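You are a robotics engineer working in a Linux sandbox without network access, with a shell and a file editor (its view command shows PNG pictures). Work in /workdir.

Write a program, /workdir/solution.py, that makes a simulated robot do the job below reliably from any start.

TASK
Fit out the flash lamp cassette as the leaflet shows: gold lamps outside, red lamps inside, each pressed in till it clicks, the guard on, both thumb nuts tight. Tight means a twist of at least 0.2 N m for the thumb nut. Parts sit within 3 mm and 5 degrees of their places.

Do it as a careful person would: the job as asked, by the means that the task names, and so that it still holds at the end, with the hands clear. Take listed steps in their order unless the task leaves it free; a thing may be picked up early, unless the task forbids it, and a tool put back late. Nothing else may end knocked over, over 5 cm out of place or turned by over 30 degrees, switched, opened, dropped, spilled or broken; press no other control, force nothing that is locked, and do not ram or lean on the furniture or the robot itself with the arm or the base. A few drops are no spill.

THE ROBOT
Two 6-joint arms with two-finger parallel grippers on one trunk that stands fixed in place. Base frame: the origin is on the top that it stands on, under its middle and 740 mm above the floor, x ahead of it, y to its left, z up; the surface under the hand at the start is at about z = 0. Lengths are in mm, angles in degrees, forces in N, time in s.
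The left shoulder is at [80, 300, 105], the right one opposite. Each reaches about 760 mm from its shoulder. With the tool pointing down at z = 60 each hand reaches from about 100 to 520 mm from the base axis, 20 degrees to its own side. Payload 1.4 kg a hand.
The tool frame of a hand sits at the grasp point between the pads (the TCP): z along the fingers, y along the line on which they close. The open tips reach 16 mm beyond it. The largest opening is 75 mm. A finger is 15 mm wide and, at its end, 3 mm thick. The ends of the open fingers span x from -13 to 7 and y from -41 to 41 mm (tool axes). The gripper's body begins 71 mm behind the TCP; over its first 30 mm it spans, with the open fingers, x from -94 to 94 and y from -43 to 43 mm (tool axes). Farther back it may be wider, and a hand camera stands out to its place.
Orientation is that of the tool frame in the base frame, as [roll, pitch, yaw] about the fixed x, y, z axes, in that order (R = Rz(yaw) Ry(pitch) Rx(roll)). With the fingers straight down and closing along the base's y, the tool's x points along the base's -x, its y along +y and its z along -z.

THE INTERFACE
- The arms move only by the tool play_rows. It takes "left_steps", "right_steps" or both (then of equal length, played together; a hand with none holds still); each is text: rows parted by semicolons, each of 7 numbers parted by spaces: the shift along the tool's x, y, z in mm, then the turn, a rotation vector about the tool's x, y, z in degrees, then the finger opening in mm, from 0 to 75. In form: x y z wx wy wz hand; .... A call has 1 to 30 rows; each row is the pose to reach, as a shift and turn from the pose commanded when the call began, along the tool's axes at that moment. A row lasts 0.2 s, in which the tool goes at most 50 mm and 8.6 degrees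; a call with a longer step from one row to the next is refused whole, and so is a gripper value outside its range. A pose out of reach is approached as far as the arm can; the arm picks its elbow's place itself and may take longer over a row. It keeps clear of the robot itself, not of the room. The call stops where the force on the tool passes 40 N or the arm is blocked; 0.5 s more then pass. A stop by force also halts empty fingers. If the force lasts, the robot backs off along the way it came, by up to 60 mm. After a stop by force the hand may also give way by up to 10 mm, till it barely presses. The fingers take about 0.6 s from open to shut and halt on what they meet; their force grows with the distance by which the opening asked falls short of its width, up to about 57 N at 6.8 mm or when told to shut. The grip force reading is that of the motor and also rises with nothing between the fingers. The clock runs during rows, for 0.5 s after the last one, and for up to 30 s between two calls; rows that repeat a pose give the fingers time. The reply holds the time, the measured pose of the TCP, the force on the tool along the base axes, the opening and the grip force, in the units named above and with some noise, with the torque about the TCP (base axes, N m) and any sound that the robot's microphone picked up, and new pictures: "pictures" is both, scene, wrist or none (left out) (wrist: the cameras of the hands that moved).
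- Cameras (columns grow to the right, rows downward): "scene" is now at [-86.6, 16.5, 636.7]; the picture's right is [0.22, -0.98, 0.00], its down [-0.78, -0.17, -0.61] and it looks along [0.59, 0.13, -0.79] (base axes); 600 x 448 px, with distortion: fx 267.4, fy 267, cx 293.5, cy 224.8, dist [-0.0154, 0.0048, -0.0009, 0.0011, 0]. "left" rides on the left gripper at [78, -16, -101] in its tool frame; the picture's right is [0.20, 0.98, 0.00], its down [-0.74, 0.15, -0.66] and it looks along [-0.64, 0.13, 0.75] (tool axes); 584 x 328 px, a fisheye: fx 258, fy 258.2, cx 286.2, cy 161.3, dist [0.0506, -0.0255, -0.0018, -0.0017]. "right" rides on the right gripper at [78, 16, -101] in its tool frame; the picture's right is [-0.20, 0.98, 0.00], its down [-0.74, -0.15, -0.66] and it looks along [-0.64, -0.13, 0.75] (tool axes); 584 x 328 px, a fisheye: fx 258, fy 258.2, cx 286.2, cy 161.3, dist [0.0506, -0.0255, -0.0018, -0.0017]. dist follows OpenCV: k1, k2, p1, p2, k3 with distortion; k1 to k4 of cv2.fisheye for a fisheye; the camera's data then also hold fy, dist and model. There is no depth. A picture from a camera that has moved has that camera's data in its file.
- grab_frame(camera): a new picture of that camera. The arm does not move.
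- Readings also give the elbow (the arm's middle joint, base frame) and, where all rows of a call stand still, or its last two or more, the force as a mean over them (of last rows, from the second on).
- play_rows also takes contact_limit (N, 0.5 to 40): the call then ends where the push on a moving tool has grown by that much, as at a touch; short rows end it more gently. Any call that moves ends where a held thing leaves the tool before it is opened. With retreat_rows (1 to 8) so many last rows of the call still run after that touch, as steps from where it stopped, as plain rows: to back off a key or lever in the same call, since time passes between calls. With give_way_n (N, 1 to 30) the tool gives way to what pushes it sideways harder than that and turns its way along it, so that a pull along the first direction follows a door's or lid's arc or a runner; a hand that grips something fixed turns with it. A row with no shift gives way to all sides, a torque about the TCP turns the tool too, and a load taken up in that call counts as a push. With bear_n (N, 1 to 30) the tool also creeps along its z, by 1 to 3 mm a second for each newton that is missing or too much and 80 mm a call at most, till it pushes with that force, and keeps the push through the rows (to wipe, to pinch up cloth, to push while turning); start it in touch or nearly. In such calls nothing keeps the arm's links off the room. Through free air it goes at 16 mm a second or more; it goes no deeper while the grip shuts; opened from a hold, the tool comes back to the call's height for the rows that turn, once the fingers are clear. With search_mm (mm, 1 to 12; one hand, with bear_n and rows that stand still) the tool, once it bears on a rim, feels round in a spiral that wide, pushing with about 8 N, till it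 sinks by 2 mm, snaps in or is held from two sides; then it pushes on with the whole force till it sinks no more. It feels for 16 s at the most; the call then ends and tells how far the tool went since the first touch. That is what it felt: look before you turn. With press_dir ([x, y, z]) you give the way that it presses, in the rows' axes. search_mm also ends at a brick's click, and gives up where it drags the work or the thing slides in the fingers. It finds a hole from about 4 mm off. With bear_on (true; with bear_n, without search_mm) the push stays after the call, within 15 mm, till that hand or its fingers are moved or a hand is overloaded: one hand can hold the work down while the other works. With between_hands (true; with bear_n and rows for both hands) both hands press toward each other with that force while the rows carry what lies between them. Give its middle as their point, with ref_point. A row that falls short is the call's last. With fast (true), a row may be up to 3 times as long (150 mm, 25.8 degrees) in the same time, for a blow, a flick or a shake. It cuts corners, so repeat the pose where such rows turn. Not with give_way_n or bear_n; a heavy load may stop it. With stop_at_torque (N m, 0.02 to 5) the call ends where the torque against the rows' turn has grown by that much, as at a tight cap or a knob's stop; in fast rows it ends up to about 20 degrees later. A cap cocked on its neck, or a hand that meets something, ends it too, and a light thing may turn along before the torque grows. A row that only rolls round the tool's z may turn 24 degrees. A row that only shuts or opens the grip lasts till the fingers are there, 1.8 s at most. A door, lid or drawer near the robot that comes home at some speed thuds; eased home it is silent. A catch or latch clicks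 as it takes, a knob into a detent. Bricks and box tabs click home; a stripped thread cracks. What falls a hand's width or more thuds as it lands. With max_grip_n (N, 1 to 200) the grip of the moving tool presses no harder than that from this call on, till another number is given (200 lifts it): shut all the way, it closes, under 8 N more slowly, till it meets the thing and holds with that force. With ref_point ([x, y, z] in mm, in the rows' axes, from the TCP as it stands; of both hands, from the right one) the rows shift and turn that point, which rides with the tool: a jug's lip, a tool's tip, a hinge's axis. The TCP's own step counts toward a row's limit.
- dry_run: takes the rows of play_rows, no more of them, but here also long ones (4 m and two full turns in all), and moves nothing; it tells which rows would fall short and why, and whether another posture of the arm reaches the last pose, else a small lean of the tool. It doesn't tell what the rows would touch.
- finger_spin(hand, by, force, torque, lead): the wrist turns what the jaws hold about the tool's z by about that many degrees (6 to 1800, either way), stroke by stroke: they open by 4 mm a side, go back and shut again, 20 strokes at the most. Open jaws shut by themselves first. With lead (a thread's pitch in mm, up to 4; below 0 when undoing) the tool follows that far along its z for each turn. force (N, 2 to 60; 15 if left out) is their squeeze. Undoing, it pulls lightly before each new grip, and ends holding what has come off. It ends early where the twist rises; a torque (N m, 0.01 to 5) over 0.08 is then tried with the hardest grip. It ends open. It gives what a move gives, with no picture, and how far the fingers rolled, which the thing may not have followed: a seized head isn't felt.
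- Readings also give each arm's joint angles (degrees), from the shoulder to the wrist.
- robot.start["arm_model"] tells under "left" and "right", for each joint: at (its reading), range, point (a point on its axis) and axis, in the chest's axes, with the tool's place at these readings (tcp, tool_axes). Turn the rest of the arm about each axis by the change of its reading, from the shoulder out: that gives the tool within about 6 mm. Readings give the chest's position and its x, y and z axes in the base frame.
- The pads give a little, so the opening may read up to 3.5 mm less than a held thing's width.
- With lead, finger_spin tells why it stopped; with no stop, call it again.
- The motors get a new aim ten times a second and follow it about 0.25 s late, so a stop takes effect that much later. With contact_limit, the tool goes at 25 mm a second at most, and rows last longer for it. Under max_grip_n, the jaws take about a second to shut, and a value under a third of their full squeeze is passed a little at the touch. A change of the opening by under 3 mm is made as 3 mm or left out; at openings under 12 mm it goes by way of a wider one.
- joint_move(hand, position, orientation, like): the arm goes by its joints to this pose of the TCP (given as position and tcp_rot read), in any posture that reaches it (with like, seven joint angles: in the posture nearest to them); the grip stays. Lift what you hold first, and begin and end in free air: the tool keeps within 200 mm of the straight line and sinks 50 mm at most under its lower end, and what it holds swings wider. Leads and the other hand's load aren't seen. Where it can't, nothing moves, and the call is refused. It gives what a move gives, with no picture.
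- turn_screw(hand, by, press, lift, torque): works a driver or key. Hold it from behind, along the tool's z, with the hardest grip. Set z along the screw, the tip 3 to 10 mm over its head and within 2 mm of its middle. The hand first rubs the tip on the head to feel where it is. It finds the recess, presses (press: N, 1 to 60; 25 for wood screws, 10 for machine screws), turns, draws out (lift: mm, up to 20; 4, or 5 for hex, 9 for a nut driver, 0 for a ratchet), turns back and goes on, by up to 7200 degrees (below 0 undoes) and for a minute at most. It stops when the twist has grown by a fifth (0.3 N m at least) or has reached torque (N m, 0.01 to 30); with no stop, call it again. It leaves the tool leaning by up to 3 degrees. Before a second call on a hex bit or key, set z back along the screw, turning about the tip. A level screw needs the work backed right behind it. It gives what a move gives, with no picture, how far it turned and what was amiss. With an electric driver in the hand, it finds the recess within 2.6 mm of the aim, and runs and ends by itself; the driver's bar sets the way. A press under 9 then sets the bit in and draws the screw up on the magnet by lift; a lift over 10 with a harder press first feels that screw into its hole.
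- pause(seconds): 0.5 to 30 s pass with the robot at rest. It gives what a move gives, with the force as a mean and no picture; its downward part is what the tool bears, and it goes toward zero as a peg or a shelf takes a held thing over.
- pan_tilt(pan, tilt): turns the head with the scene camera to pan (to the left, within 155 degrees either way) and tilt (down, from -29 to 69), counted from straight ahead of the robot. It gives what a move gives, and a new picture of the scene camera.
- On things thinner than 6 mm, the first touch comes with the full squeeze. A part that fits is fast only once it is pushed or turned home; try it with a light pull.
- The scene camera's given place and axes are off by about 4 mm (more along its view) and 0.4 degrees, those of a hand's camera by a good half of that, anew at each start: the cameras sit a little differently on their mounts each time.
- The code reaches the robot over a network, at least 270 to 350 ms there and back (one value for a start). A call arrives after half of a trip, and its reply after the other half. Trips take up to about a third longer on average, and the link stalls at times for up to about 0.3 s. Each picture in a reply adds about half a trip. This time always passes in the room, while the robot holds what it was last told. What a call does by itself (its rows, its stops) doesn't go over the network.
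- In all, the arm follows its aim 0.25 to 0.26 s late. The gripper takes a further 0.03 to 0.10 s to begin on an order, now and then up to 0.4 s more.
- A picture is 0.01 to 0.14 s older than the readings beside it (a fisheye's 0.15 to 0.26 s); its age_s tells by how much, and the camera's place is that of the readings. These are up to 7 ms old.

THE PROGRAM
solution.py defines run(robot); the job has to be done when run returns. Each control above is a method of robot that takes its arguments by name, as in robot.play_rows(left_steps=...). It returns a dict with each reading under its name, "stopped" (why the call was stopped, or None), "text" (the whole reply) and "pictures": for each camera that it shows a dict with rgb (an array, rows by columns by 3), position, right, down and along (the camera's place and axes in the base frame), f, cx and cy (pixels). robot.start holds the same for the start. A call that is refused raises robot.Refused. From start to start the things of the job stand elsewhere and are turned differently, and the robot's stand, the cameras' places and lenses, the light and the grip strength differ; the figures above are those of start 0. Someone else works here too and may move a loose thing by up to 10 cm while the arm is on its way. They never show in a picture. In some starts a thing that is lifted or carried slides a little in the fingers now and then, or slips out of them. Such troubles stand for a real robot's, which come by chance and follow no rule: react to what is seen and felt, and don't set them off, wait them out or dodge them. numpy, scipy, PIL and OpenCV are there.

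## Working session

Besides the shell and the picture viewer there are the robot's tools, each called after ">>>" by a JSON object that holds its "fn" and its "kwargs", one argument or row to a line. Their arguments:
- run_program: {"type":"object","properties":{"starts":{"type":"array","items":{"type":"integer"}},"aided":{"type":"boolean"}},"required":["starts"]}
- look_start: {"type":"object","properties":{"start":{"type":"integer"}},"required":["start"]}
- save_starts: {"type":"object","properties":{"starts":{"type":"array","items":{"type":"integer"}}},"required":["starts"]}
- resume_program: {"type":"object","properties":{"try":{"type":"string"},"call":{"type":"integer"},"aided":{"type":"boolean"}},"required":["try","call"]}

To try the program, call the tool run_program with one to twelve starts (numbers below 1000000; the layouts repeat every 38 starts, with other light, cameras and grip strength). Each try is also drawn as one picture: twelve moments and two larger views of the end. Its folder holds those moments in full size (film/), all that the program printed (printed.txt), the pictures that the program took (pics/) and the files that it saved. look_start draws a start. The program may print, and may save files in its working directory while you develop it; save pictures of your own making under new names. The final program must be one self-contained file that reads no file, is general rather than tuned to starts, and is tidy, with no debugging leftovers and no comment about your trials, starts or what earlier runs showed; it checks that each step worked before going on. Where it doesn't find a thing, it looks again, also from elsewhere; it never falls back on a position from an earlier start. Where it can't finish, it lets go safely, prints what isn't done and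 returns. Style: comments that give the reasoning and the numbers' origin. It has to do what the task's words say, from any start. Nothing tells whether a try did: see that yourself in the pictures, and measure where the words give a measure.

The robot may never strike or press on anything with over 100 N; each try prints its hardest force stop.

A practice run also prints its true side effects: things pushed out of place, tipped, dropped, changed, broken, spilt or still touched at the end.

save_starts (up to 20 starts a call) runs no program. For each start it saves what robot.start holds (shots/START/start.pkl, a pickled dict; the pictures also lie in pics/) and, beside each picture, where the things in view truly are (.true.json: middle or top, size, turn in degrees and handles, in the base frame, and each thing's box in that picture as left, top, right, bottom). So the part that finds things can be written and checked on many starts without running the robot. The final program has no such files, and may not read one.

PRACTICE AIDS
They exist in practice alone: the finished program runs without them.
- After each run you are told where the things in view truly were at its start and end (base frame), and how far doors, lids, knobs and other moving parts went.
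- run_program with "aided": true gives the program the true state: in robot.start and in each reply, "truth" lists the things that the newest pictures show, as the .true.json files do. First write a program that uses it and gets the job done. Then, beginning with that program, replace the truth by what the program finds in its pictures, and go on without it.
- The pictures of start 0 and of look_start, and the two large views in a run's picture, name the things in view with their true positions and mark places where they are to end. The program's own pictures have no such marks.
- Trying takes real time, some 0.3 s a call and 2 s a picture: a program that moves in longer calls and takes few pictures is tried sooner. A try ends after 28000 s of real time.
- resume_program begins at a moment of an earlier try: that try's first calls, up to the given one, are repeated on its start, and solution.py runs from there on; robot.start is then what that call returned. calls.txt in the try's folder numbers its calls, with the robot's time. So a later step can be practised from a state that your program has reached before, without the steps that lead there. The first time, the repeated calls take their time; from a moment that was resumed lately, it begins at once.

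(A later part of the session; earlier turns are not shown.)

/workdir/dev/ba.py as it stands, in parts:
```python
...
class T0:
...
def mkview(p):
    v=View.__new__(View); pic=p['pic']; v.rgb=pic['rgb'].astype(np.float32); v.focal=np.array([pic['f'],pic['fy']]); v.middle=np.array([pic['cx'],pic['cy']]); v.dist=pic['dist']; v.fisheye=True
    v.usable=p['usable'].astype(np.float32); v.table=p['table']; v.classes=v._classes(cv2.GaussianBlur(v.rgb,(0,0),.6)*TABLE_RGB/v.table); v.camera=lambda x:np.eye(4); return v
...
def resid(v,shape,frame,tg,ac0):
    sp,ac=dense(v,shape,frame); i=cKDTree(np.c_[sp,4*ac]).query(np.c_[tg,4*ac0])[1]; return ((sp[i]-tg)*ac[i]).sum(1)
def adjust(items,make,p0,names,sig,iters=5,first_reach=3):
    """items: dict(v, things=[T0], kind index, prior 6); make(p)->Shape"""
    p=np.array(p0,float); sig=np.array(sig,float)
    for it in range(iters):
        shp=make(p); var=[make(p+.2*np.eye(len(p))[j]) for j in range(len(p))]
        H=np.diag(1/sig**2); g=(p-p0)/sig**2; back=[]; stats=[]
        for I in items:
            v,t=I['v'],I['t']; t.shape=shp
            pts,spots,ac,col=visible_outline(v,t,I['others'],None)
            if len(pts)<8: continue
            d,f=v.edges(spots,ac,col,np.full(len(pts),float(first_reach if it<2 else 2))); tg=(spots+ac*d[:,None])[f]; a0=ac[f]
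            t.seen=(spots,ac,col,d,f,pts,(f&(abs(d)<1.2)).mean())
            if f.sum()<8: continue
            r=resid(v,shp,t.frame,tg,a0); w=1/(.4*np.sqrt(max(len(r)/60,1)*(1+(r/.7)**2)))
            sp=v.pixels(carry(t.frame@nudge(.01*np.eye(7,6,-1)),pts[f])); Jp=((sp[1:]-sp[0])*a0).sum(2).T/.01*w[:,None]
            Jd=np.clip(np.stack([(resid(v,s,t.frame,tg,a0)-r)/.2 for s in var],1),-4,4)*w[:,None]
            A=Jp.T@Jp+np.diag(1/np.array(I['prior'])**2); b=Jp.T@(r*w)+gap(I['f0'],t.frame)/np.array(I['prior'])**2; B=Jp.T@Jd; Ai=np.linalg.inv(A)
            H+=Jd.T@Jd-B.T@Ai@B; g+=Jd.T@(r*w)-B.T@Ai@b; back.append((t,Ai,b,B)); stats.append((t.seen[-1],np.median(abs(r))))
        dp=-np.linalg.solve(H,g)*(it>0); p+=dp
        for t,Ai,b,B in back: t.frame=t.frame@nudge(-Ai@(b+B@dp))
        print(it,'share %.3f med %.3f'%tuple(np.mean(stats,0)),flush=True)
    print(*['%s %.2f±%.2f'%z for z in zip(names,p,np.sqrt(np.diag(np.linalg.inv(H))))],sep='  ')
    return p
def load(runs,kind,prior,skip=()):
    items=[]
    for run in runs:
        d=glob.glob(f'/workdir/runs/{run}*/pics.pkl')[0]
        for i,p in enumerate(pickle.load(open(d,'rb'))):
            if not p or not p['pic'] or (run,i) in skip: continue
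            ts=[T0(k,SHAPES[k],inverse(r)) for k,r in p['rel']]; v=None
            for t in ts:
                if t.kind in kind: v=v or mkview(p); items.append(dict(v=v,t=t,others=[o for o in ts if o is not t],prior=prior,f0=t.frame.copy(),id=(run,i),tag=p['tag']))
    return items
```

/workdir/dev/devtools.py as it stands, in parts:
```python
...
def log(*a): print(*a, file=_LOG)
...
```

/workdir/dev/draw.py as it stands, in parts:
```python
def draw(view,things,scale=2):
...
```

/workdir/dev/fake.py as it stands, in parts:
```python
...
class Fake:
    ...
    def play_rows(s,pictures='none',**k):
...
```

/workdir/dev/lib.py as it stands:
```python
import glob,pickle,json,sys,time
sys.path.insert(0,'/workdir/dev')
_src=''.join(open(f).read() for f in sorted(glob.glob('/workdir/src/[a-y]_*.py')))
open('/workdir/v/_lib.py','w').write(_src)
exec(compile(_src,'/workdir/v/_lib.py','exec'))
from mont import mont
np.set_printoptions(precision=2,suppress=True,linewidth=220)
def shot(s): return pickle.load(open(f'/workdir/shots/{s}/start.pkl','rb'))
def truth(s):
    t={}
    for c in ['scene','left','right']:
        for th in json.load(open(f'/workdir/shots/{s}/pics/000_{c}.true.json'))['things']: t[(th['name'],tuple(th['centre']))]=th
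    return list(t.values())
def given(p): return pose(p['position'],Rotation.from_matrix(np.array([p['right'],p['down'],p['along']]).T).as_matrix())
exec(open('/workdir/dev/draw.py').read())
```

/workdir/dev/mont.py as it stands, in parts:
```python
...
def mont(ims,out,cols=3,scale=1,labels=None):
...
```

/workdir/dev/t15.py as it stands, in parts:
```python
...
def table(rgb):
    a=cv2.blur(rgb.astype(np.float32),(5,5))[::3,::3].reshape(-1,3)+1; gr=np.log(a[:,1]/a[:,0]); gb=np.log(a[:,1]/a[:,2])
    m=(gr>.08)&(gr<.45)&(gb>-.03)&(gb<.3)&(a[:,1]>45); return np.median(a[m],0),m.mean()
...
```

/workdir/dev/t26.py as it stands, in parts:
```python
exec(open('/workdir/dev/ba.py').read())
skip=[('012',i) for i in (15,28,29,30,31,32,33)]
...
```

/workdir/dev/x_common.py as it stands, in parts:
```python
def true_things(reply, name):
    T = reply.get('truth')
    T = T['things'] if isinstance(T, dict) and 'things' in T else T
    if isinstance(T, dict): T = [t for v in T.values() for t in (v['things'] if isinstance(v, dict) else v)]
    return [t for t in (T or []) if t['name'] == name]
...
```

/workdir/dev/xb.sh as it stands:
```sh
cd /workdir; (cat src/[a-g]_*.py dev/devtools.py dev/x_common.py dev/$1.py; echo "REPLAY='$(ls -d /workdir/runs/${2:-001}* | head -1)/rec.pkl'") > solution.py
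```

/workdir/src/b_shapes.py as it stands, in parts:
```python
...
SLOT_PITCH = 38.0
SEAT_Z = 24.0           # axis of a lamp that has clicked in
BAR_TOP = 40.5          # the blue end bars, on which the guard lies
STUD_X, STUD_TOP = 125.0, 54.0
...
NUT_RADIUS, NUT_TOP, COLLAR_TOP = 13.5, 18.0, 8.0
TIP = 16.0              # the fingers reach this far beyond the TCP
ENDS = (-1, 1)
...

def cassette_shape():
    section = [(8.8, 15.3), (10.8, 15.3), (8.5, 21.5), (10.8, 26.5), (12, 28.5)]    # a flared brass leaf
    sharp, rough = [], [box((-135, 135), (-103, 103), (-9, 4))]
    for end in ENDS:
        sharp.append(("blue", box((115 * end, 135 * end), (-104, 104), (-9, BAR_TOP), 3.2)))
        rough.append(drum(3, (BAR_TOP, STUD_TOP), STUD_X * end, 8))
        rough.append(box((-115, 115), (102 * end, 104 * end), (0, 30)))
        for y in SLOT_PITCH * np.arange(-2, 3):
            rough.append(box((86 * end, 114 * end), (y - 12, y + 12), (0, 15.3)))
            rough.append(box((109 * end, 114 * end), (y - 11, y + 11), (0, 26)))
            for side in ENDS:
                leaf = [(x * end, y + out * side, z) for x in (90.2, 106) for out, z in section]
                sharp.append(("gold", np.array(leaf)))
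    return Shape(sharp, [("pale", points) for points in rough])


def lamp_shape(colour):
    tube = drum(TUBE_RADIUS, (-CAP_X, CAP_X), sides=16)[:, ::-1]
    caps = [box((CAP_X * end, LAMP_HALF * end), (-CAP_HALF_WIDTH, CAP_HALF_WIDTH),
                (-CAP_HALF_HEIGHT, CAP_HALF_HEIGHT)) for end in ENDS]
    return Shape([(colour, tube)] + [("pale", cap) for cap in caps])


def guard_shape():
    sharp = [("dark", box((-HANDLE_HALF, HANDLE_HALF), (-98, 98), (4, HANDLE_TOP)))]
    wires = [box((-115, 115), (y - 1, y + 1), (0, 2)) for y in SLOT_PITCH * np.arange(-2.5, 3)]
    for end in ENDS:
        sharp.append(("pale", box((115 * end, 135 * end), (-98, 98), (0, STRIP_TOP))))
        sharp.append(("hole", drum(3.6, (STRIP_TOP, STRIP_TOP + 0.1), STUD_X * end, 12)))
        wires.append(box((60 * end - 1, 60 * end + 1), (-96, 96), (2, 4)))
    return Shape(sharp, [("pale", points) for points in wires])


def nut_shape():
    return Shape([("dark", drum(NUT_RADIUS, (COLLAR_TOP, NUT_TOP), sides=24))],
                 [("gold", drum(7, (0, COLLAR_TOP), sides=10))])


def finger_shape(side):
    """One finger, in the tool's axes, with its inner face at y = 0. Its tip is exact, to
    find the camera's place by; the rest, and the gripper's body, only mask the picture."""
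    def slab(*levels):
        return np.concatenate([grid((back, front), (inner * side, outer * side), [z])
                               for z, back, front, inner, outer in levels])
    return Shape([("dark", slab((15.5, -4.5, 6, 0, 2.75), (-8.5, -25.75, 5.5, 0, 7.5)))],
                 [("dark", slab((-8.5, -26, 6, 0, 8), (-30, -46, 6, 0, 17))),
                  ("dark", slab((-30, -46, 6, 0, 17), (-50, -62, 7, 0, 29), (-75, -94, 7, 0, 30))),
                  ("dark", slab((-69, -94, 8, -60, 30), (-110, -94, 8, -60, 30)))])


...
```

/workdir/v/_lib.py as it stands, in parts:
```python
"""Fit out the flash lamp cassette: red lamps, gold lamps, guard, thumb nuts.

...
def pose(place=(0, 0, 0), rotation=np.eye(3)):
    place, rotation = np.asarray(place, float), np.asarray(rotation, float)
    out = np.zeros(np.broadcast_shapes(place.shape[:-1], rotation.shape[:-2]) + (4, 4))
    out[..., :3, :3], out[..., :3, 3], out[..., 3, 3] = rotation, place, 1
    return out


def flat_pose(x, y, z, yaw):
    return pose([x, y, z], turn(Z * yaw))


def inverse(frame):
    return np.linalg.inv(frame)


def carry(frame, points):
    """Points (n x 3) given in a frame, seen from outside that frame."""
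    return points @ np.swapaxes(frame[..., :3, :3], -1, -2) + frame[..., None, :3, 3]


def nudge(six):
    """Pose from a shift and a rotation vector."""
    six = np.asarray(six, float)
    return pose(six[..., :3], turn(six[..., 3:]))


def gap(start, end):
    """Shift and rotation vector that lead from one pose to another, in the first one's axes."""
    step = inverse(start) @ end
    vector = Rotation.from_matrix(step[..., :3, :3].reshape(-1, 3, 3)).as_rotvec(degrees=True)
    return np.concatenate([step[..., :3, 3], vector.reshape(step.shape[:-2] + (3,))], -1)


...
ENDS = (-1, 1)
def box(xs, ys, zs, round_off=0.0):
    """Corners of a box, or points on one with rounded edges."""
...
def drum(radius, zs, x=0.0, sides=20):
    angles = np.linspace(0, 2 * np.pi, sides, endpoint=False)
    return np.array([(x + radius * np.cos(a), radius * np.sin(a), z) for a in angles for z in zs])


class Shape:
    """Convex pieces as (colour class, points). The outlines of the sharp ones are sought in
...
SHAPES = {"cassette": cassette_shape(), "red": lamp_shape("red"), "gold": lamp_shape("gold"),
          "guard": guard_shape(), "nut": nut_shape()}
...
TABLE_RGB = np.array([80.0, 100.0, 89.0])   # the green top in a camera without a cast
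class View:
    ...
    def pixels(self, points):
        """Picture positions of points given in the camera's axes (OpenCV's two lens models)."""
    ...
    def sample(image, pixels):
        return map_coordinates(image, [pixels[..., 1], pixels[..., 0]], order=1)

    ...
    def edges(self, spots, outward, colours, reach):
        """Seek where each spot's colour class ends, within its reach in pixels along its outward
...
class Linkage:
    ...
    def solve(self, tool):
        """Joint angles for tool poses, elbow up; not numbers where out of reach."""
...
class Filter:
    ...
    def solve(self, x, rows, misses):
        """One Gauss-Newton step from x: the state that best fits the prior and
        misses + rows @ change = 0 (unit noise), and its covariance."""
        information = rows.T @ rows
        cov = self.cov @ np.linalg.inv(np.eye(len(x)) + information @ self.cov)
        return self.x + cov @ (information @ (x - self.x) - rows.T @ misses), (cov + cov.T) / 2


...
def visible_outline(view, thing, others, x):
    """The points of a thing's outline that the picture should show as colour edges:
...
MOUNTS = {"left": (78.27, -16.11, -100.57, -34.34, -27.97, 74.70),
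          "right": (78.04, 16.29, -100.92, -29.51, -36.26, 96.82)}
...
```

View /workdir/v/a.png

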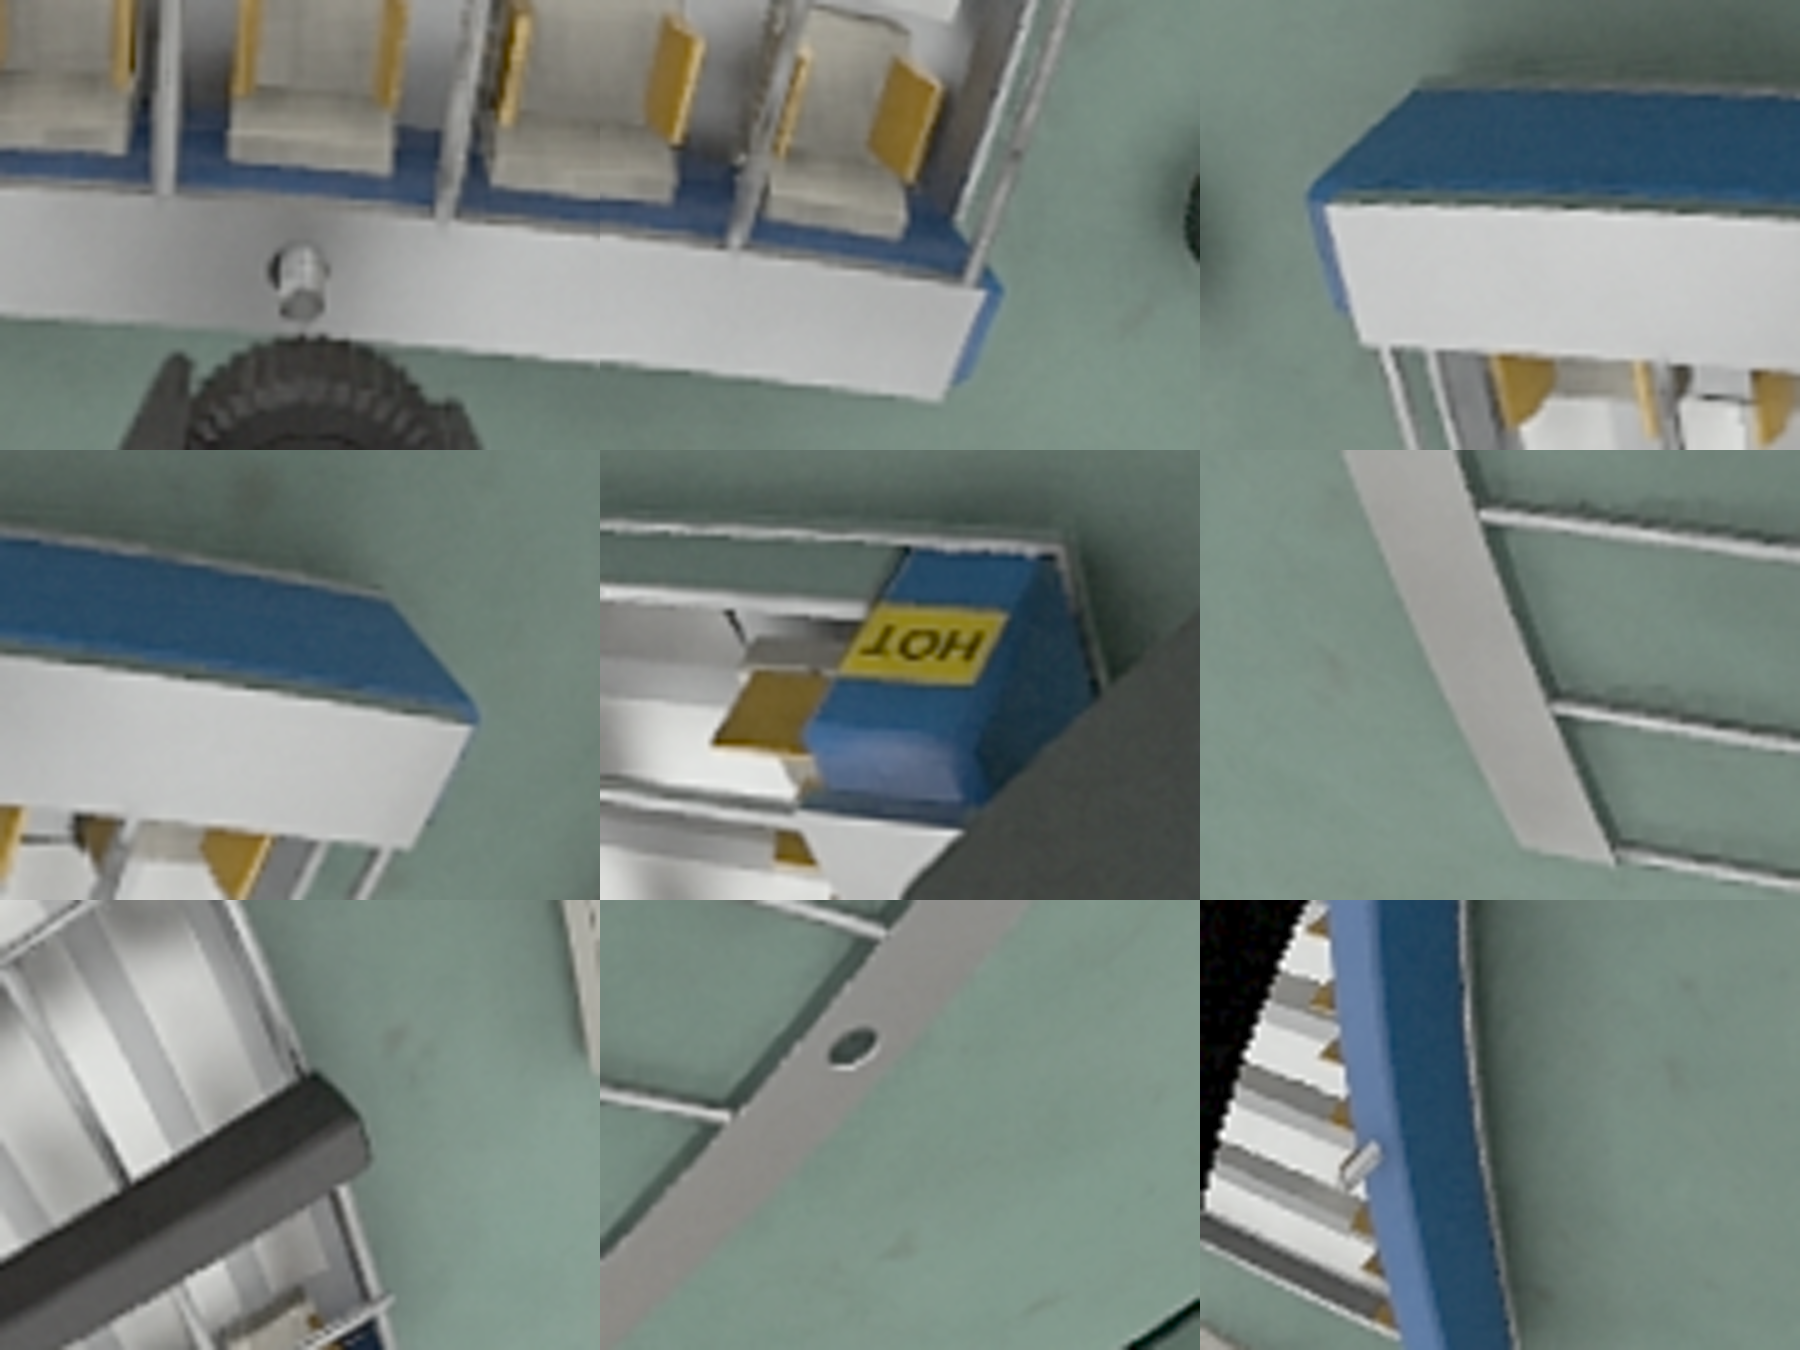

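```bash
cd /workdir && ls runs/*/pics.pkl; cat > dev/ba2.py <<'E'
exec(open('/workdir/dev/ba.py').read())
D=dict(bx0=(115,1),bx1=(135,.05),by=(104,.05),bz0=(3,3),bt=(40,.05),br=(3.2,1),lx0=(90.2,1),lx1=(106,1),
  a0=(8.8,1),a1=(10.8,1),az=(15.3,2),b0=(8.5,1),bz=(21.5,1),c0=(10.8,1),cz=(26.5,1),d0=(12,1),dz=(28.5,1),
  sx0=(115,1),sx1=(135,.3),sy=(98,.3),st=(4,1),hh=(7,1),hy=(98,3),hz0=(4,2),ht=(20,1),hr=(2,1),hole=(3.9,1),
  nr=(13,1),nz=(6,2),nc=(1.2,1),nt=(18,.5),tr=(5.5,1),cx=(88,1),cw=(8,.5),ch=(9,.5),lh=(108,.1),seat=(24,.3),
  g12x=(0,1),g12y=(0,1),g12r=(0,.3),g13x=(0,1),g13y=(0,1),g13r=(0,.3))
names=list(D); p0=np.array([D[k][0] for k in names],float); sig=np.array([D[k][1] for k in names])
def parts(p):
    q=dict(zip(names,p)); g=type('g',(),q)
    section=[(g.a0,g.az),(g.a1,g.az),(g.b0,g.bz),(g.c0,g.cz),(g.d0,g.dz)]
    sharp,rough=[],[box((-135,135),(-103,103),(0,2.5))]
    for e in ENDS:
        b=box((g.bx0*e,g.bx1*e),(-g.by,g.by),(-9,g.bt),g.br); b[:,2]=np.maximum(b[:,2],g.bz0); b=np.r_[b,box((g.bx0*e,g.bx1*e),(-g.by,g.by),(-9,g.bt),g.br)*(1,1,0)+(0,0,g.bz0)]
        sharp.append(('blue',b)); rough+=[drum(3,(40,54),125*e,8),box((-115,115),(102*e,104*e),(0,30))]
        for y in 38*np.arange(-2,3):
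            rough+=[box((86*e,114*e),(y-12,y+12),(0,15)),box((109*e,114*e),(y-11,y+11),(0,26))]
            for sd in ENDS: sharp.append(('gold',np.array([(x*e,y+o*sd,z) for x in(g.lx0,g.lx1) for o,z in section])))
    out={'cassette':(sharp,[('pale',r) for r in rough])}
    sharp=[('dark',box((-g.hh,g.hh),(-g.hy,g.hy),(g.hz0,g.ht),g.hr))]; rough=[('pale',box((-115,115),(y-1,y+1),(1,3))) for y in 38*np.arange(-2.5,3)]
    for e in ENDS:
        sharp+=[('pale',box((g.sx0*e,g.sx1*e),(-g.sy,g.sy),(g.st-.1,g.st))),('hole',drum(g.hole,(g.st,g.st+.1),125*e,12))]
        rough+=[('pale',box((60*e-1,60*e+1),(-96,96),(3,5))),('table',box((115.2*e,134.8*e),(-97.8,97.8),(0,g.st-.2)))]
    out['guard']=(sharp,rough)
    out['nut']=([('dark',np.r_[drum(g.nr,(g.nz,g.nt-g.nc),sides=24),drum(g.nr-g.nc,[g.nt],sides=24)])],[('gold',drum(6,(0,5),sides=10))])
    for c in('red','gold'): out[c]=([(c,drum(g.tr,(-g.cx,g.cx),sides=16)[:,::-1])]+[('pale',box((g.cx*e,g.lh*e),(-g.cw,g.cw),(-g.ch,g.ch))) for e in ENDS],[])
    return out,g
def compose(key,P):
    out,g=P; sharp,rough=[],[]
    for kind,fn in COMP[key]:
        f=fn(g); sharp+=[(c,carry(f,x)) for c,x in out[kind][0]]; rough+=[(c,carry(f,x)) for c,x in out[kind][1]]
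    return Shape(sharp,rough)
I4=lambda g:np.eye(4); COMP={k:[(k,I4)] for k in SHAPES}
items=[]
def add(run,i,p,key,frame,others,prior): items.append(dict(v=mkview(p),t=T0('x',None,frame),key=key,others=others,prior=prior,f0=frame.copy(),id=(run,i),tag=p['tag']))
nutz13={22:50,23:49.5,25:48.5,27:47.6,29:46.6,31:45.7,33:44.7,35:44}
for run in ('008','009','010','011','012','013'):
    fs=glob.glob(f'runs/{run}*/pics.pkl')
    if not fs: continue
    for i,p in enumerate(pickle.load(open(fs[0],'rb'))):
        if not p or not p['pic']: continue
        R={k:inverse(r) for k,r in p['rel']}; O=lambda *no:[T0(k,SHAPES[k],f) for k,f in R.items() if k not in no]
        if run=='012' and i in(13,15,28,29,30,31,32,33) or run=='013' and i>22 and i not in nutz13 or run=='011' and i in(15,17,19,20,21): continue
        seated='cassette' in R and 'guard' in R and gap(R['cassette'],R['guard'])[2]<45
        if seated:
            rel=inverse(R['cassette'])@R['guard']; flip=180*(rel[0,0]<0); r=run[1:]
            gf=lambda g,r=r,flip=flip:flat_pose(getattr(g,f'g{r}x'),getattr(g,f'g{r}y'),40,flip+getattr(g,f'g{r}r'))
            key=('seated',run); COMP[key]=[('cassette',I4),('guard',gf)]
            nz=nutz13.get(i) if run=='013' else 50 if i==34 else None
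            if nz:
                cam=inverse(R['cassette'])[:3,3]; e=1 if (inverse(R['cassette'])@inverse(nudge(MOUNTS['left'])))[0,3]>0 else -1
                key=('nut',run,nz); COMP[key]=[('cassette',I4),('guard',gf),('nut',lambda g,e=e,nz=nz:pose([125*e,0,nz]))]
            add(run,i,p,key,R['cassette'],[] if nz else O('cassette','guard'),[6,6,6,2,2,2]); R={k:f for k,f in R.items() if k=='nut' and not nz}
        elif run=='011' and i==22:
            COMP['lampin']=[('cassette',I4),('red',lambda g:pose([0,0,g.seat]))]; add(run,i,p,'lampin',R['cassette'],[],[6,6,6,2,2,2]); R={}
        for k,f in R.items():
            add(run,i,p,k,f,O(k),[6,6,6,2,2,2] if k in('cassette','guard') else [3,3,1.5,.7,.7,.7] if k=='nut' else [3,3,2,2,1,1])
print(len(items),len(COMP))
p=p0.copy()
for it in range(9):
    P=[parts(p+.2*np.eye(len(p)+1,len(p),-1)[j]) for j in range(len(p)+1)]; cache={}
    H=np.diag(1/sig**2); g=(p-p0)/sig**2; back=[]; stats=[]
    for I in items:
        k=I['key']
        if k not in cache:
            base=compose(k,P[0]); var=[]
            for Q in P[1:] if it>2 else []:
                same=all(np.array_equal(fn(Q[1]),fn(P[0][1])) and all(np.array_equal(a[1],b[1]) for a,b in zip(Q[0][kind][0],P[0][0][kind][0])) for kind,fn in COMP[k])
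                var.append(None if same else compose(k,Q))
            cache[k]=base,var
        shp,var=cache[k]; v,t=I['v'],I['t']; t.shape=shp
        pts,spots,ac,col=visible_outline(v,t,I['others'],None)
        if len(pts)<8: continue
        reach=[7,5,3,3][it] if it<4 else 2.
        d,f=v.edges(spots,ac,col,np.full(len(pts),float(reach))); tg=(spots+ac*d[:,None])[f]; a0=ac[f]
        t.seen=(spots,ac,col,d,f,pts,(f&(abs(d)<1.2)).mean())
        if f.sum()<8: continue
        r=resid(v,shp,t.frame,tg,a0); w=1/(.4*np.sqrt(max(len(r)/60,1)*(1+(r/(.3*reach))**2)))
        sp=v.pixels(carry(t.frame@nudge(.01*np.eye(7,6,-1)),pts[f])); Jp=((sp[1:]-sp[0])*a0).sum(2).T/.01*w[:,None]
        Jd=np.clip(np.stack([(resid(v,s,t.frame,tg,a0)-r)/.2 if s else 0*r for s in var],1),-4,4)*w[:,None] if var else np.zeros((len(r),len(p)))
        A=Jp.T@Jp+np.diag(1/np.array(I['prior'])**2); b=Jp.T@(r*w)+gap(I['f0'],t.frame)/np.array(I['prior'])**2; B=Jp.T@Jd; Ai=np.linalg.inv(A)
        H+=Jd.T@Jd-B.T@Ai@B; g+=Jd.T@(r*w)-B.T@Ai@b; back.append((t,Ai,b,B)); stats.append((t.seen[-1],np.median(abs(r))))
    dp=-np.linalg.solve(H,g)*(it>2); p+=dp
    for t,Ai,b,B in back: t.frame=t.frame@nudge(-Ai@(b+B@dp))
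    print(it,'share %.3f med %.3f'%tuple(np.mean(stats,0)),flush=True)
print(*['%s %.2f±%.2f'%z for z in zip(names,p,np.sqrt(np.diag(np.linalg.inv(H))))],sep='  ')
for I in items:
    if hasattr(I['t'],'seen'): print(*I['id'],I['tag'],I['key'],gap(I['f0'],I['t'].frame).round(1),'%.2f'%I['t'].seen[-1])
pickle.dump([(I['id'],I['key'],draw(I['v'],[I['t']])) for I in items],open('v/ba.pkl','wb'))
E
time python3 dev/ba2.py
```

```text
runs/009_start2/pics.pkl
runs/011_start2/pics.pkl
runs/012_start2/pics.pkl
runs/013_start2/pics.pkl
132 17
0 share 0.536 med 1.298
1 share 0.783 med 0.423
2 share 0.803 med 0.340
3 share 0.803 med 0.326
4 share 0.831 med 0.242
5 share 0.842 med 0.222
6 share 0.846 med 0.218
7 share 0.849 med 0.213
8 share 0.847 med 0.216
bx0 115.25±0.06  bx1 134.91±0.04  by 104.00±0.04  bz0 9.51±0.10  bt 40.00±0.05  br 2.10±0.14  lx0 90.16±0.04  lx1 106.21±0.04  a0 8.68±0.03  a1 10.91±0.03  az 15.26±0.08  b0 8.69±0.04  bz 22.62±0.24  c0 9.83±0.08  cz 26.55±0.11  d0 11.46±0.02  dz 28.80±0.08  sx0 115.15±0.05  sx1 135.25±0.06  sy 97.85±0.08  st 4.05±0.09  hh 6.90±0.03  hy 98.20±0.18  hz0 3.80±0.20  ht 20.33±0.19  hr 2.34±0.31  hole 3.92±0.06  nr 13.72±0.05  nz 7.50±0.22  nc 1.76±0.47  nt 17.84±0.45  tr 5.54±0.03  cx 87.46±0.16  cw 7.72±0.05  ch 8.24±0.16  lh 108.12±0.09  seat 24.24±0.25  g12x -0.37±0.07  g12y -1.28±0.14  g12r -0.04±0.04  g13x -0.25±0.07  g13y -0.62±0.10  g13r 0.05±0.03
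009 1 cal cassette [ 0.1  0.   0.   0.   0.1 -0.1] 0.85
009 2 cal cassette [ 0.2 -0.1 -0.2 -0.2 -0.1 -0.1] 0.83
009 3 find red [-0.2  0.   0.5 -0.6 -0.2  0.1] 0.97
009 4 hover red [ 0.  0. -0.  0.  0.  0.] 0.00
009 5 down red [ 0.  0.  0. -0. -0.  0.] 0.00
009 6 gripped red [ 0.  0. -0.  0.  0. -0.] 0.00
009 7 lifted red [ 0. -0.  0.  0.  0.  0.] 0.00
009 8 over cassette [-0.2  0.4  0.3  0.   0.2 -0.1] 0.82
009 8 over red [ 0.  0.  0. -0. -0.  0.] 0.00
009 9 over cassette [-0.   0.2  0.   0.2  0.   0.1] 0.88
009 9 over red [ 0. -0.  0. -0. -0. -0.] 0.00
009 10 over cassette [ 0.   0.2  0.1 -0.  -0.1  0.1] 0.85
009 10 over red [ 0.  0.  0. -0.  0.  0.] 0.00
009 11 over cassette [ 0.   0.1  0.  -0.  -0.   0.1] 0.86
009 11 over red [0. 0. 0. 0. 0. 0.] 0.00
009 12 press0 cassette [ 0.   0.1  0.2 -0.1 -0.   0. ] 0.80
009 12 press0 red [ 0.  0.  0. -0. -0. -0.] 0.00
009 13 press2 cassette [-0.1  0.1  0.   0.1  0.   0.1] 0.81
009 13 press2 red [-0.  -1.6  0.2  0.1 -0.5 -2. ] 0.09
009 14 press5 cassette [-0.1  0.1 -0.   0.1  0.1  0. ] 0.80
009 14 press5 red [ 0.  -0.9  0.1  0.  -0.4 -1.4] 0.11
009 15 press8 cassette [-0.1  0.3 -0.1  0.1  0.1  0.1] 0.84
009 15 press8 red [ 0. -0.  0. -0. -0.  0.] 0.02
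009 16 press12 cassette [-0.1  0.2 -0.2  0.1  0.1  0.1] 0.78
009 16 press12 red [ 0.  0.  0. -0.  0.  0.] 0.02
009 17 press16 cassette [-0.1  0.2 -0.2  0.1  0.1  0.1] 0.77
009 17 press16 red [ 0.1 -2.2  0.3  0.1 -0.4 -1.7] 0.13
009 18 press20 cassette [-0.1  0.3 -0.3  0.1  0.2  0.2] 0.78
009 18 press20 red [-2.8  0.3 -0.8  0.  -0.3  0. ] 0.16
009 19 press25 cassette [-0.1  0.4 -0.7  0.3  0.2  0.2] 0.78
009 19 press25 red [-2.1 -2.5 -0.2  0.2 -0.7 -1.6] 0.11
009 20 press30 cassette [ 0.   0.5 -1.2  0.4  0.3  0.3] 0.81
009 20 press30 red [-2.2 -0.1 -0.6  0.  -0.2  0.3] 0.15
009 21 after cassette [-0.2  0.2  0.3  0.1  0.   0.2] 0.80
009 21 after red [ 0.  0.  0.  0.  0. -0.] 0.00
011 1 cal cassette [ 0.   0.1  0.2  0.1  0.1 -0. ] 0.86
011 2 cal cassette [ 0.1 -0.1 -0.1 -0.1  0.  -0.1] 0.81
011 3 find red [-1.2  0.2  1.5 -0.2  0.2  0. ] 0.96
011 4 hover red [-0.8  0.1  1.2 -0.7  0.1  0.1] 0.93
011 5 down red [-0.9  0.4  2.4 -0.4 -0.6  0.3] 0.87
011 6 down red [-0.9  0.3  2.  -0.5 -0.5  0.2] 0.83
011 7 gripped red [-1.3  0.2  1.1  1.1  0.5  0. ] 0.93
011 8 lifted red [-0.1  0.3  0.1  1.8  0.1  0.3] 0.80
011 9 over cassette [ 0.   0.1  0.1  0.1  0.  -0. ] 0.88
011 9 over red [-4.   0.4  1.5  1.7  2.2  0.2] 0.97
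011 10 over cassette [-0.1  0.1  0.1  0.2  0.1  0. ] 0.85
011 10 over red [-2.5  0.5  1.2  1.5  1.3  0.5] 0.97
011 11 over cassette [-0.1  0.2  0.   0.1  0.1  0.1] 0.79
011 11 over red [-3.6  0.9  2.6  1.3  1.4  0.4] 1.00
011 12 over cassette [-0.   0.2 -0.2 -0.   0.   0.2] 0.82
011 12 over red [-2.9  0.7  1.9  1.4  1.2  0.5] 1.00
011 13 press0 cassette [-0.1  0.2 -0.1  0.1  0.1  0.1] 0.79
011 13 press0 red [-3.4  0.8  2.5  1.3  1.3  0.4] 1.00
011 14 press2 cassette [-0.1  0.2 -0.1  0.   0.1  0.1] 0.77
011 14 press2 red [-1.5  0.5  1.3 -1.7  0.6  0.3] 0.84
011 16 press8 cassette [-0.1  0.2 -0.1 -0.1  0.1  0.1] 0.78
011 16 press8 red [-0.9  0.4  0.9  0.6  0.3  0.3] 0.84
011 18 press16 cassette [-0.1  0.3 -0.3  0.1  0.1  0.1] 0.87
011 18 press16 red [-1.1  0.5  1.1  0.4  0.3  0.3] 0.86
011 22 after lampin [ 0.1 -0.2  0.1 -0.  -0.1  0.1] 0.83
012 1 cal cassette [-0.2 -0.2 -0.3 -0.1  0.1  0. ] 0.93
012 2 cal cassette [ 0.3 -0.1 -0.2 -0.   0.3 -0.2] 0.89
012 3 find guard [-0.2  0.3 -3.1 -0.4 -0.2  0.2] 1.00
012 4 hover guard [-0.1  0.1 -3.2 -0.2 -0.1  0.2] 0.97
012 5 down guard [-0.3  0.1 -3.1 -0.2 -0.1  0.1] 0.89
012 6 gripped guard [-0.4  0.5 -3.3  0.2 -0.1 -0. ] 0.97
012 7 lifted guard [-0.4  0.8 -3.3  0.2 -0.1 -0.1] 0.99
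012 8 over cassette [ 0.4 -0.1 -0.1 -0.   0.3 -0.2] 0.88
012 8 over guard [-0.3  0.8 -3.3  0.1 -0.1 -0.1] 0.87
012 9 over cassette [ 0.2 -0.  -0.1 -0.   0.1 -0. ] 0.82
012 9 over guard [-0.4  0.8 -3.3  0.2 -0.1 -0.1] 0.92
012 10 over cassette [ 0.1  0.1 -0.  -0.   0.1 -0. ] 0.80
012 10 over guard [-0.4  0.8 -3.3  0.2 -0.1 -0. ] 0.89
012 11 press0 cassette [ 0.1  0.  -0.1  0.   0.1 -0.1] 0.88
012 11 press0 guard [-0.5  0.7 -3.4  0.2 -0.1  0. ] 0.92
012 12 press2 ('seated', '012') [-0.2 -0.2 -0.1  0.  -0.   0. ] 0.91
012 14 press4 ('seated', '012') [-0.1 -0.2 -0.2  0.  -0.1  0.1] 0.92
012 16 after ('seated', '012') [ 0.3 -0.7 -1.3  0.   0.1 -0. ] 0.92
012 17 find nut [ 1.7  0.3 -2.8  0.   0.1 -0. ] 1.00
012 18 hover nut [ 1.3  0.  -0.8 -0.2  0.6  0. ] 1.00
012 19 down nut [ 0.1 -0.   1.1 -0.1  0.2  0.1] 0.52
012 20 gripped nut [-0.6 -0.1  2.2 -0.1 -0.2 -0. ] 0.87
012 21 lifted nut [-0.6 -0.1  2.2  0.1 -0.3 -0.2] 1.00
012 22 over ('seated', '012') [ 2.2  0.3  0.8  0.1 -0.6  0.1] 0.86
012 22 over nut [-0.  -0.   1.4  0.1 -0.1  0. ] 0.93
012 23 over ('seated', '012') [ 2.9  0.3  0.9  0.2 -0.7  0. ] 0.77
012 23 over nut [-0.2 -0.   1.6  0.  -0.2  0. ] 0.90
012 24 over ('seated', '012') [ 3.3  0.3  1.1  0.2 -0.8  0. ] 0.76
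012 24 over nut [-0.3 -0.1  1.8 -0.2 -0.2  0. ] 0.83
012 25 press0 ('seated', '012') [ 3.5  0.2  1.3  0.1 -0.9  0.1] 0.75
012 25 press0 nut [-0.5 -0.   2.  -0.1 -0.1  0.1] 0.73
012 26 press2 ('seated', '012') [ 3.5  0.2  0.8  0.1 -0.9 -0. ] 0.73
012 26 press2 nut [-1.1 -0.1  2.6  0.1 -0.2 -0. ] 0.55
012 27 press5 ('seated', '012') [ 3.5  0.3  0.8  0.2 -0.9  0. ] 0.72
012 27 press5 nut [-1.1 -0.1  2.7  0.1 -0.2 -0. ] 0.55
012 34 end ('nut', '012', 50) [ 3.3 -0.2  1.5 -0.1 -0.7 -0.1] 0.85
013 1 cal cassette [-0.2 -0.3 -0.4 -0.1  0.1 -0. ] 0.94
013 2 cal cassette [ 0.3 -0.1 -0.2 -0.   0.3 -0.2] 0.88
013 3 find guard [-0.   0.4 -3.1 -0.4 -0.1  0.2] 0.98
013 4 hover guard [-0.2  0.1 -3.2 -0.2 -0.1  0.2] 0.97
013 5 down guard [-0.3  0.  -3.1 -0.1 -0.1  0.1] 0.88
013 6 gripped guard [-0.4  0.3 -3.3  0.2 -0.1 -0. ] 0.96
013 7 lifted guard [-0.4  0.6 -3.3  0.2 -0.1 -0.1] 0.99
013 8 over cassette [ 0.4 -0.1 -0.2 -0.   0.2 -0.2] 0.87
013 8 over guard [-0.4  0.7 -4.8  0.4 -0.2 -0.2] 0.88
013 9 over cassette [ 0.4 -0.  -0.1 -0.1  0.2 -0.1] 0.86
013 9 over guard [-0.5  0.8 -4.   0.3 -0.2 -0.1] 0.91
013 10 over cassette [ 0.4 -0.  -0.2  0.   0.1 -0.1] 0.78
013 10 over guard [-0.5  0.9 -3.7  0.3 -0.1 -0. ] 0.91
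013 11 press0 cassette [ 0.2 -0.  -0.1  0.1  0.2 -0. ] 0.84
013 11 press0 guard [-0.5  0.7 -3.4  0.3 -0.1  0. ] 0.91
013 12 press2 ('seated', '013') [ 0.1 -0.1 -0.  -0.   0.1 -0.1] 0.91
013 13 after ('seated', '013') [ 0.3 -0.9 -1.6 -0.   0.1 -0. ] 0.91
013 14 find nut [ 1.9  0.3 -3.5  0.   0.1 -0. ] 1.00
013 15 hover nut [ 1.4  0.1 -1.2 -0.3  0.5  0.1] 1.00
013 16 down nut [ 1.2 -0.5 -0.3 -0.2  0.3 -0. ] 0.46
013 17 gripped nut [-0.7 -0.2  2.3  0.  -0.1  0. ] 0.88
013 18 lifted nut [-0.5 -0.1  2.2  0.3 -0.4 -0.3] 1.00
013 19 over ('seated', '013') [-0.1  0.  -1.5  0.4 -0.6  0. ] 0.83
013 19 over nut [-0.7 -0.1  2.4  0.3 -0.6 -0.2] 0.97
013 20 over ('seated', '013') [-0.   0.1 -1.5  0.3 -0.7 -0. ] 0.77
013 20 over nut [-0.6 -0.1  2.3  0.2 -0.7 -0.2] 0.90
013 21 press0 ('seated', '013') [-0.1  0.1 -1.2  0.2 -0.6 -0. ] 0.76
013 21 press0 nut [-0.6 -0.1  2.3  0.4 -0.5 -0.2] 0.79
013 22 press2 ('nut', '013', 50) [-0.4  0.1 -0.2  0.2 -0.1 -0.1] 0.75
013 23 turned ('nut', '013', 49.5) [ 0.5  0.2  0.9 -0.1  0.6 -0.1] 0.86
013 25 turned ('nut', '013', 48.5) [ 0.2  0.1  1.4 -0.1  0.9 -0. ] 0.85
013 27 turned ('nut', '013', 47.6) [ 0.   0.6  1.5  0.1  1.  -0.1] 0.85
013 29 turned ('nut', '013', 46.6) [-0.2  0.4  1.5  0.   1.1 -0.1] 0.84
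013 31 turned ('nut', '013', 45.7) [-0.1  0.4  1.4  0.1  1.  -0.1] 0.85
013 33 turned ('nut', '013', 44.7) [-0.1  0.6  1.4  0.1  1.  -0.2] 0.84
013 35 turned ('nut', '013', 44) [-0.1  0.1  0.6  0.1  0.2 -0.1] 0.82
real	2m22.934s
user	3m9.541s
sys	0m3.407s
```

```bash
cd /workdir && python3 - <<'E'
p='src/b_shapes.py'; s=open(p).read()
a=s.index('BAR_TOP = 40.5'); b=s.index('TIP = 16.0')
s=s[:a]+'''BAR_TOP = 40.0          # the blue end bars, on which the guard lies
STUD_X, STUD_TOP = 125.0, 54.0
LAMP_HALF, CAP_X, CAP_HALF_WIDTH, CAP_HALF_HEIGHT, TUBE_RADIUS = 108.0, 87.6, 8.0, 9.0, 5.5
STRIP_TOP, HANDLE_HALF, HANDLE_TOP = 4.0, 7.0, 20.0
NUT_RADIUS, NUT_TOP, COLLAR_TOP = 13.5, 18.0, 7.2
'''+s[b:]
a=s.index('def cassette_shape'); b=s.index('def finger_shape')
s=s[:a]+'''def cassette_shape():
    section = [(8.7, 15.3), (10.9, 15.3), (8.7, 22.6), (9.8, 26.5), (11.5, 28.8)]    # a flared brass leaf
    sharp, rough = [], [box((-135, 135), (-103, 103), (0, 9))]
    for end in ENDS:
        bar = box((115.2 * end, 135 * end), (-104, 104), (0, BAR_TOP), 2.2)
        bar[bar[:, 2] < 9.5, 2] = 9.5       # below this lies the grey base
        sharp.append(("blue", bar))
        rough.append(drum(3, (BAR_TOP, STUD_TOP), STUD_X * end, 8))
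        rough.append(box((-115, 115), (102 * end, 104 * end), (0, 30)))
        for y in SLOT_PITCH * np.arange(-2, 3):
            rough.append(box((86 * end, 114 * end), (y - 12, y + 12), (0, 15)))
            rough.append(box((109 * end, 114 * end), (y - 11, y + 11), (0, 26)))
            for side in ENDS:
                leaf = [(x * end, y + out * side, z) for x in (90.2, 106.2) for out, z in section]
                sharp.append(("gold", np.array(leaf)))
    return Shape(sharp, [("pale", points) for points in rough])


def lamp_shape(colour):
    tube = drum(TUBE_RADIUS, (-CAP_X, CAP_X), sides=16)[:, ::-1]
    caps = [box((CAP_X * end, LAMP_HALF * end), (-CAP_HALF_WIDTH, CAP_HALF_WIDTH),
                (-CAP_HALF_HEIGHT, CAP_HALF_HEIGHT), 1.2) for end in ENDS]
    return Shape([(colour, tube)] + [("pale", cap) for cap in caps])


def guard_shape():
    sharp = [("dark", box((-HANDLE_HALF, HANDLE_HALF), (-98, 98), (STRIP_TOP, HANDLE_TOP), 2.3))]
    rough = [("pale", box((-115, 115), (y - 1, y + 1), (1, 3))) for y in SLOT_PITCH * np.arange(-2.5, 3)]
    for end in ENDS:
        # Only a strip's top looks pale: its polished sides mirror the table.
        sharp.append(("pale", box((115 * end, 135.2 * end), (-98, 98), (STRIP_TOP - 0.1, STRIP_TOP))))
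        rough.append(("table", box((115.2 * end, 134.8 * end), (-97.8, 97.8), (0, STRIP_TOP - 0.2))))
        sharp.append(("hole", drum(3.9, (STRIP_TOP, STRIP_TOP + 0.1), STUD_X * end, 12)))
        rough.append(("pale", box((60 * end - 1, 60 * end + 1), (-96, 96), (3, 5))))
    return Shape(sharp, rough)


def nut_shape():
    head = np.concatenate([drum(NUT_RADIUS, (COLLAR_TOP, NUT_TOP - 1.4), sides=24),
                           drum(NUT_RADIUS - 1.4, [NUT_TOP], sides=24)])
    return Shape([("dark", head)], [("gold", drum(6, (0, COLLAR_TOP), sides=10))])


'''+s[b:]
open(p,'w').write(s)
E
cat > dev/t27.py <<'E'
exec(open('/workdir/dev/ba.py').read())
P=pickle.load(open('runs/013_start2/pics.pkl','rb')); ims=[]
for i in (16,22):
    p=P[i]; v=mkview(p); f=inverse(dict(p['rel'])['nut']); t=T0('nut',SHAPES['nut'],f)
    pts,spots,ac,col=visible_outline(v,t,[],None); d,ok=v.edges(spots,ac,col,np.full(len(pts),3.))
    for s,a,dd,o in list(zip(spots,ac,d,ok))[::4]:
        L=s+a*np.array([-3,3.5])[:,None]; rgb=np.stack([v.sample(v.rgb[...,c],L) for c in range(3)],-1)*TABLE_RGB/v.table
        print(i,s.round(),'%.1f'%dd,o,rgb.round().tolist(),v.sample(v.classes['dark'],L))
    x,y=spots.mean(0).astype(int)
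    for im in (v.rgb[...,::-1]*1.5,np.dstack([v.classes['dark']*255]*3)): ims.append(cv2.resize(np.clip(im,0,255).astype(np.uint8)[y-50:y+50,x-50:x+50],None,fx=4,fy=4))
mont(ims,'v/a.png',4,1)
E
python3 dev/t27.py
```

```text
16 [269. 116.] 1.2 True [[8.0, 13.0, 10.0], [36.0, 47.0, 41.0]] [1.   0.57]
16 [274. 113.] -1.3 True [[7.0, 12.0, 9.0], [38.0, 49.0, 42.0]] [1.   0.44]
16 [304. 158.] 0.4 True [[18.0, 17.0, 17.0], [43.0, 53.0, 47.0]] [1.   0.13]
16 [291. 162.] 0.8 True [[27.0, 27.0, 26.0], [40.0, 50.0, 44.0]] [1.   0.35]
16 [297. 161.] 0.9 True [[24.0, 23.0, 21.0], [41.0, 51.0, 45.0]] [1.   0.26]
16 [261. 135.] 1.0 False [[20.0, 20.0, 19.0], [24.0, 34.0, 30.0]] [1. 1.]
16 [263. 126.] 0.2 False [[15.0, 17.0, 14.0], [26.0, 37.0, 31.0]] [1. 1.]
16 [289. 110.] -1.4 True [[11.0, 17.0, 14.0], [40.0, 50.0, 45.0]] [1.   0.29]
16 [313. 134.] -0.5 False [[18.0, 18.0, 17.0], [29.0, 38.0, 33.0]] [1. 1.]
16 [312. 148.] -0.4 True [[14.0, 14.0, 14.0], [36.0, 46.0, 41.0]] [1.  0.6]
16 [283. 162.] 1.0 True [[28.0, 28.0, 27.0], [40.0, 50.0, 44.0]] [1.   0.33]
16 [269. 156.] 1.6 True [[25.0, 25.0, 25.0], [37.0, 46.0, 41.0]] [1.   0.59]
16 [301. 113.] -2.3 True [[12.0, 17.0, 14.0], [39.0, 50.0, 45.0]] [1.   0.34]
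16 [306. 117.] -1.6 True [[10.0, 15.0, 13.0], [39.0, 52.0, 45.0]] [1.   0.32]
22 [269. 117.] 0.9 False [[22.0, 23.0, 21.0], [32.0, 32.0, 32.0]] [1. 1.]
22 [277. 112.] -0.4 False [[25.0, 24.0, 23.0], [38.0, 36.0, 35.0]] [1. 1.]
22 [300. 158.] 1.4 True [[9.0, 9.0, 9.0], [69.0, 82.0, 74.0]] [1. 0.]
22 [292. 111.] -1.0 False [[18.0, 15.0, 13.0], [35.0, 32.0, 30.0]] [1. 1.]
22 [282. 161.] 1.5 True [[20.0, 19.0, 18.0], [75.0, 92.0, 82.0]] [1. 0.]
22 [269. 156.] 1.8 True [[13.0, 13.0, 12.0], [74.0, 91.0, 82.0]] [1. 0.]
22 [299. 113.] -0.4 False [[21.0, 20.0, 17.0], [46.0, 45.0, 44.0]] [1. 1.]
22 [304. 117.] -1.1 True [[23.0, 22.0, 18.0], [65.0, 65.0, 65.0]] [1.   0.42]
```

View /workdir/v/a.png

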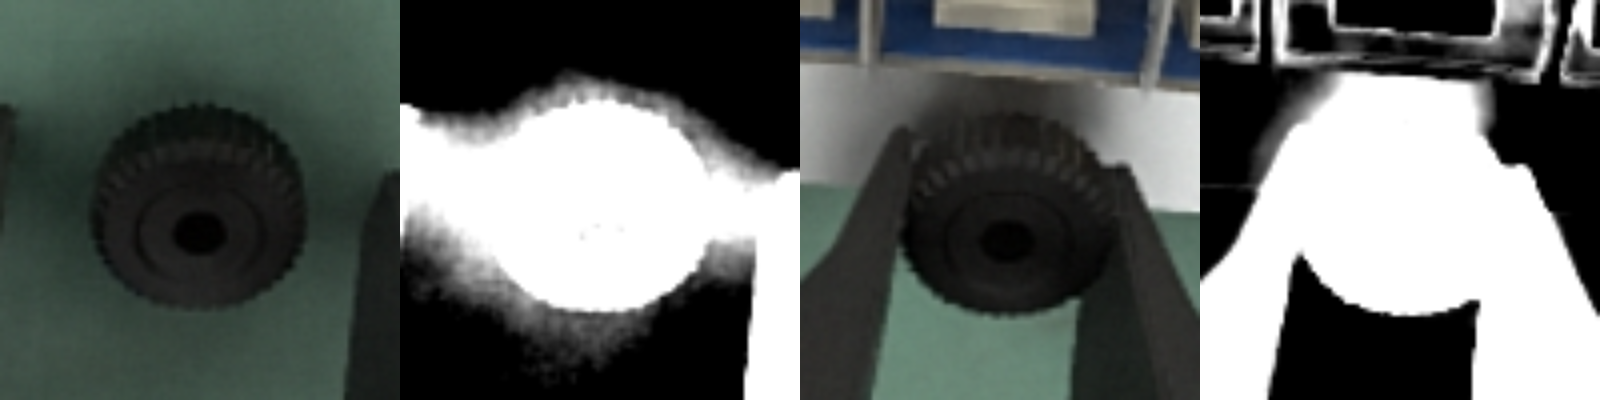

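```bash
cd /workdir && cat > dev/x4.py <<'E'


def run(robot):
    def go(deg,n=4,w=0,**k):
        r=robot.play_rows(left_steps='; '.join(f'0 0 0 0 0 {d} {w}' for d in [deg]*n),pictures='wrist',**k)
        T=lambda n:[(t['centre'],t['yaw']) for t in true_things(r,n) if t['centre'][2]>20]
        log('%5.1f'%r['time'],deg,'roll',r['left_joint angles'][-1],'tq',r['left_torque'],r.get('left_mean torque'),'F',r.get('left_mean force'),T('thumb nut'),T('lamp cassette'),T('lamp guard'),r['stopped'] or '',r.get('heard') or ''); return r
    r=go(0); log(r['text'])
    for k in range(30):
        r=go(3 if k<16 else 6)
        if r.get('heard'): break
    go(0,w=45)
E
bash dev/xb.sh x4 013
```

```text
(no output)
```

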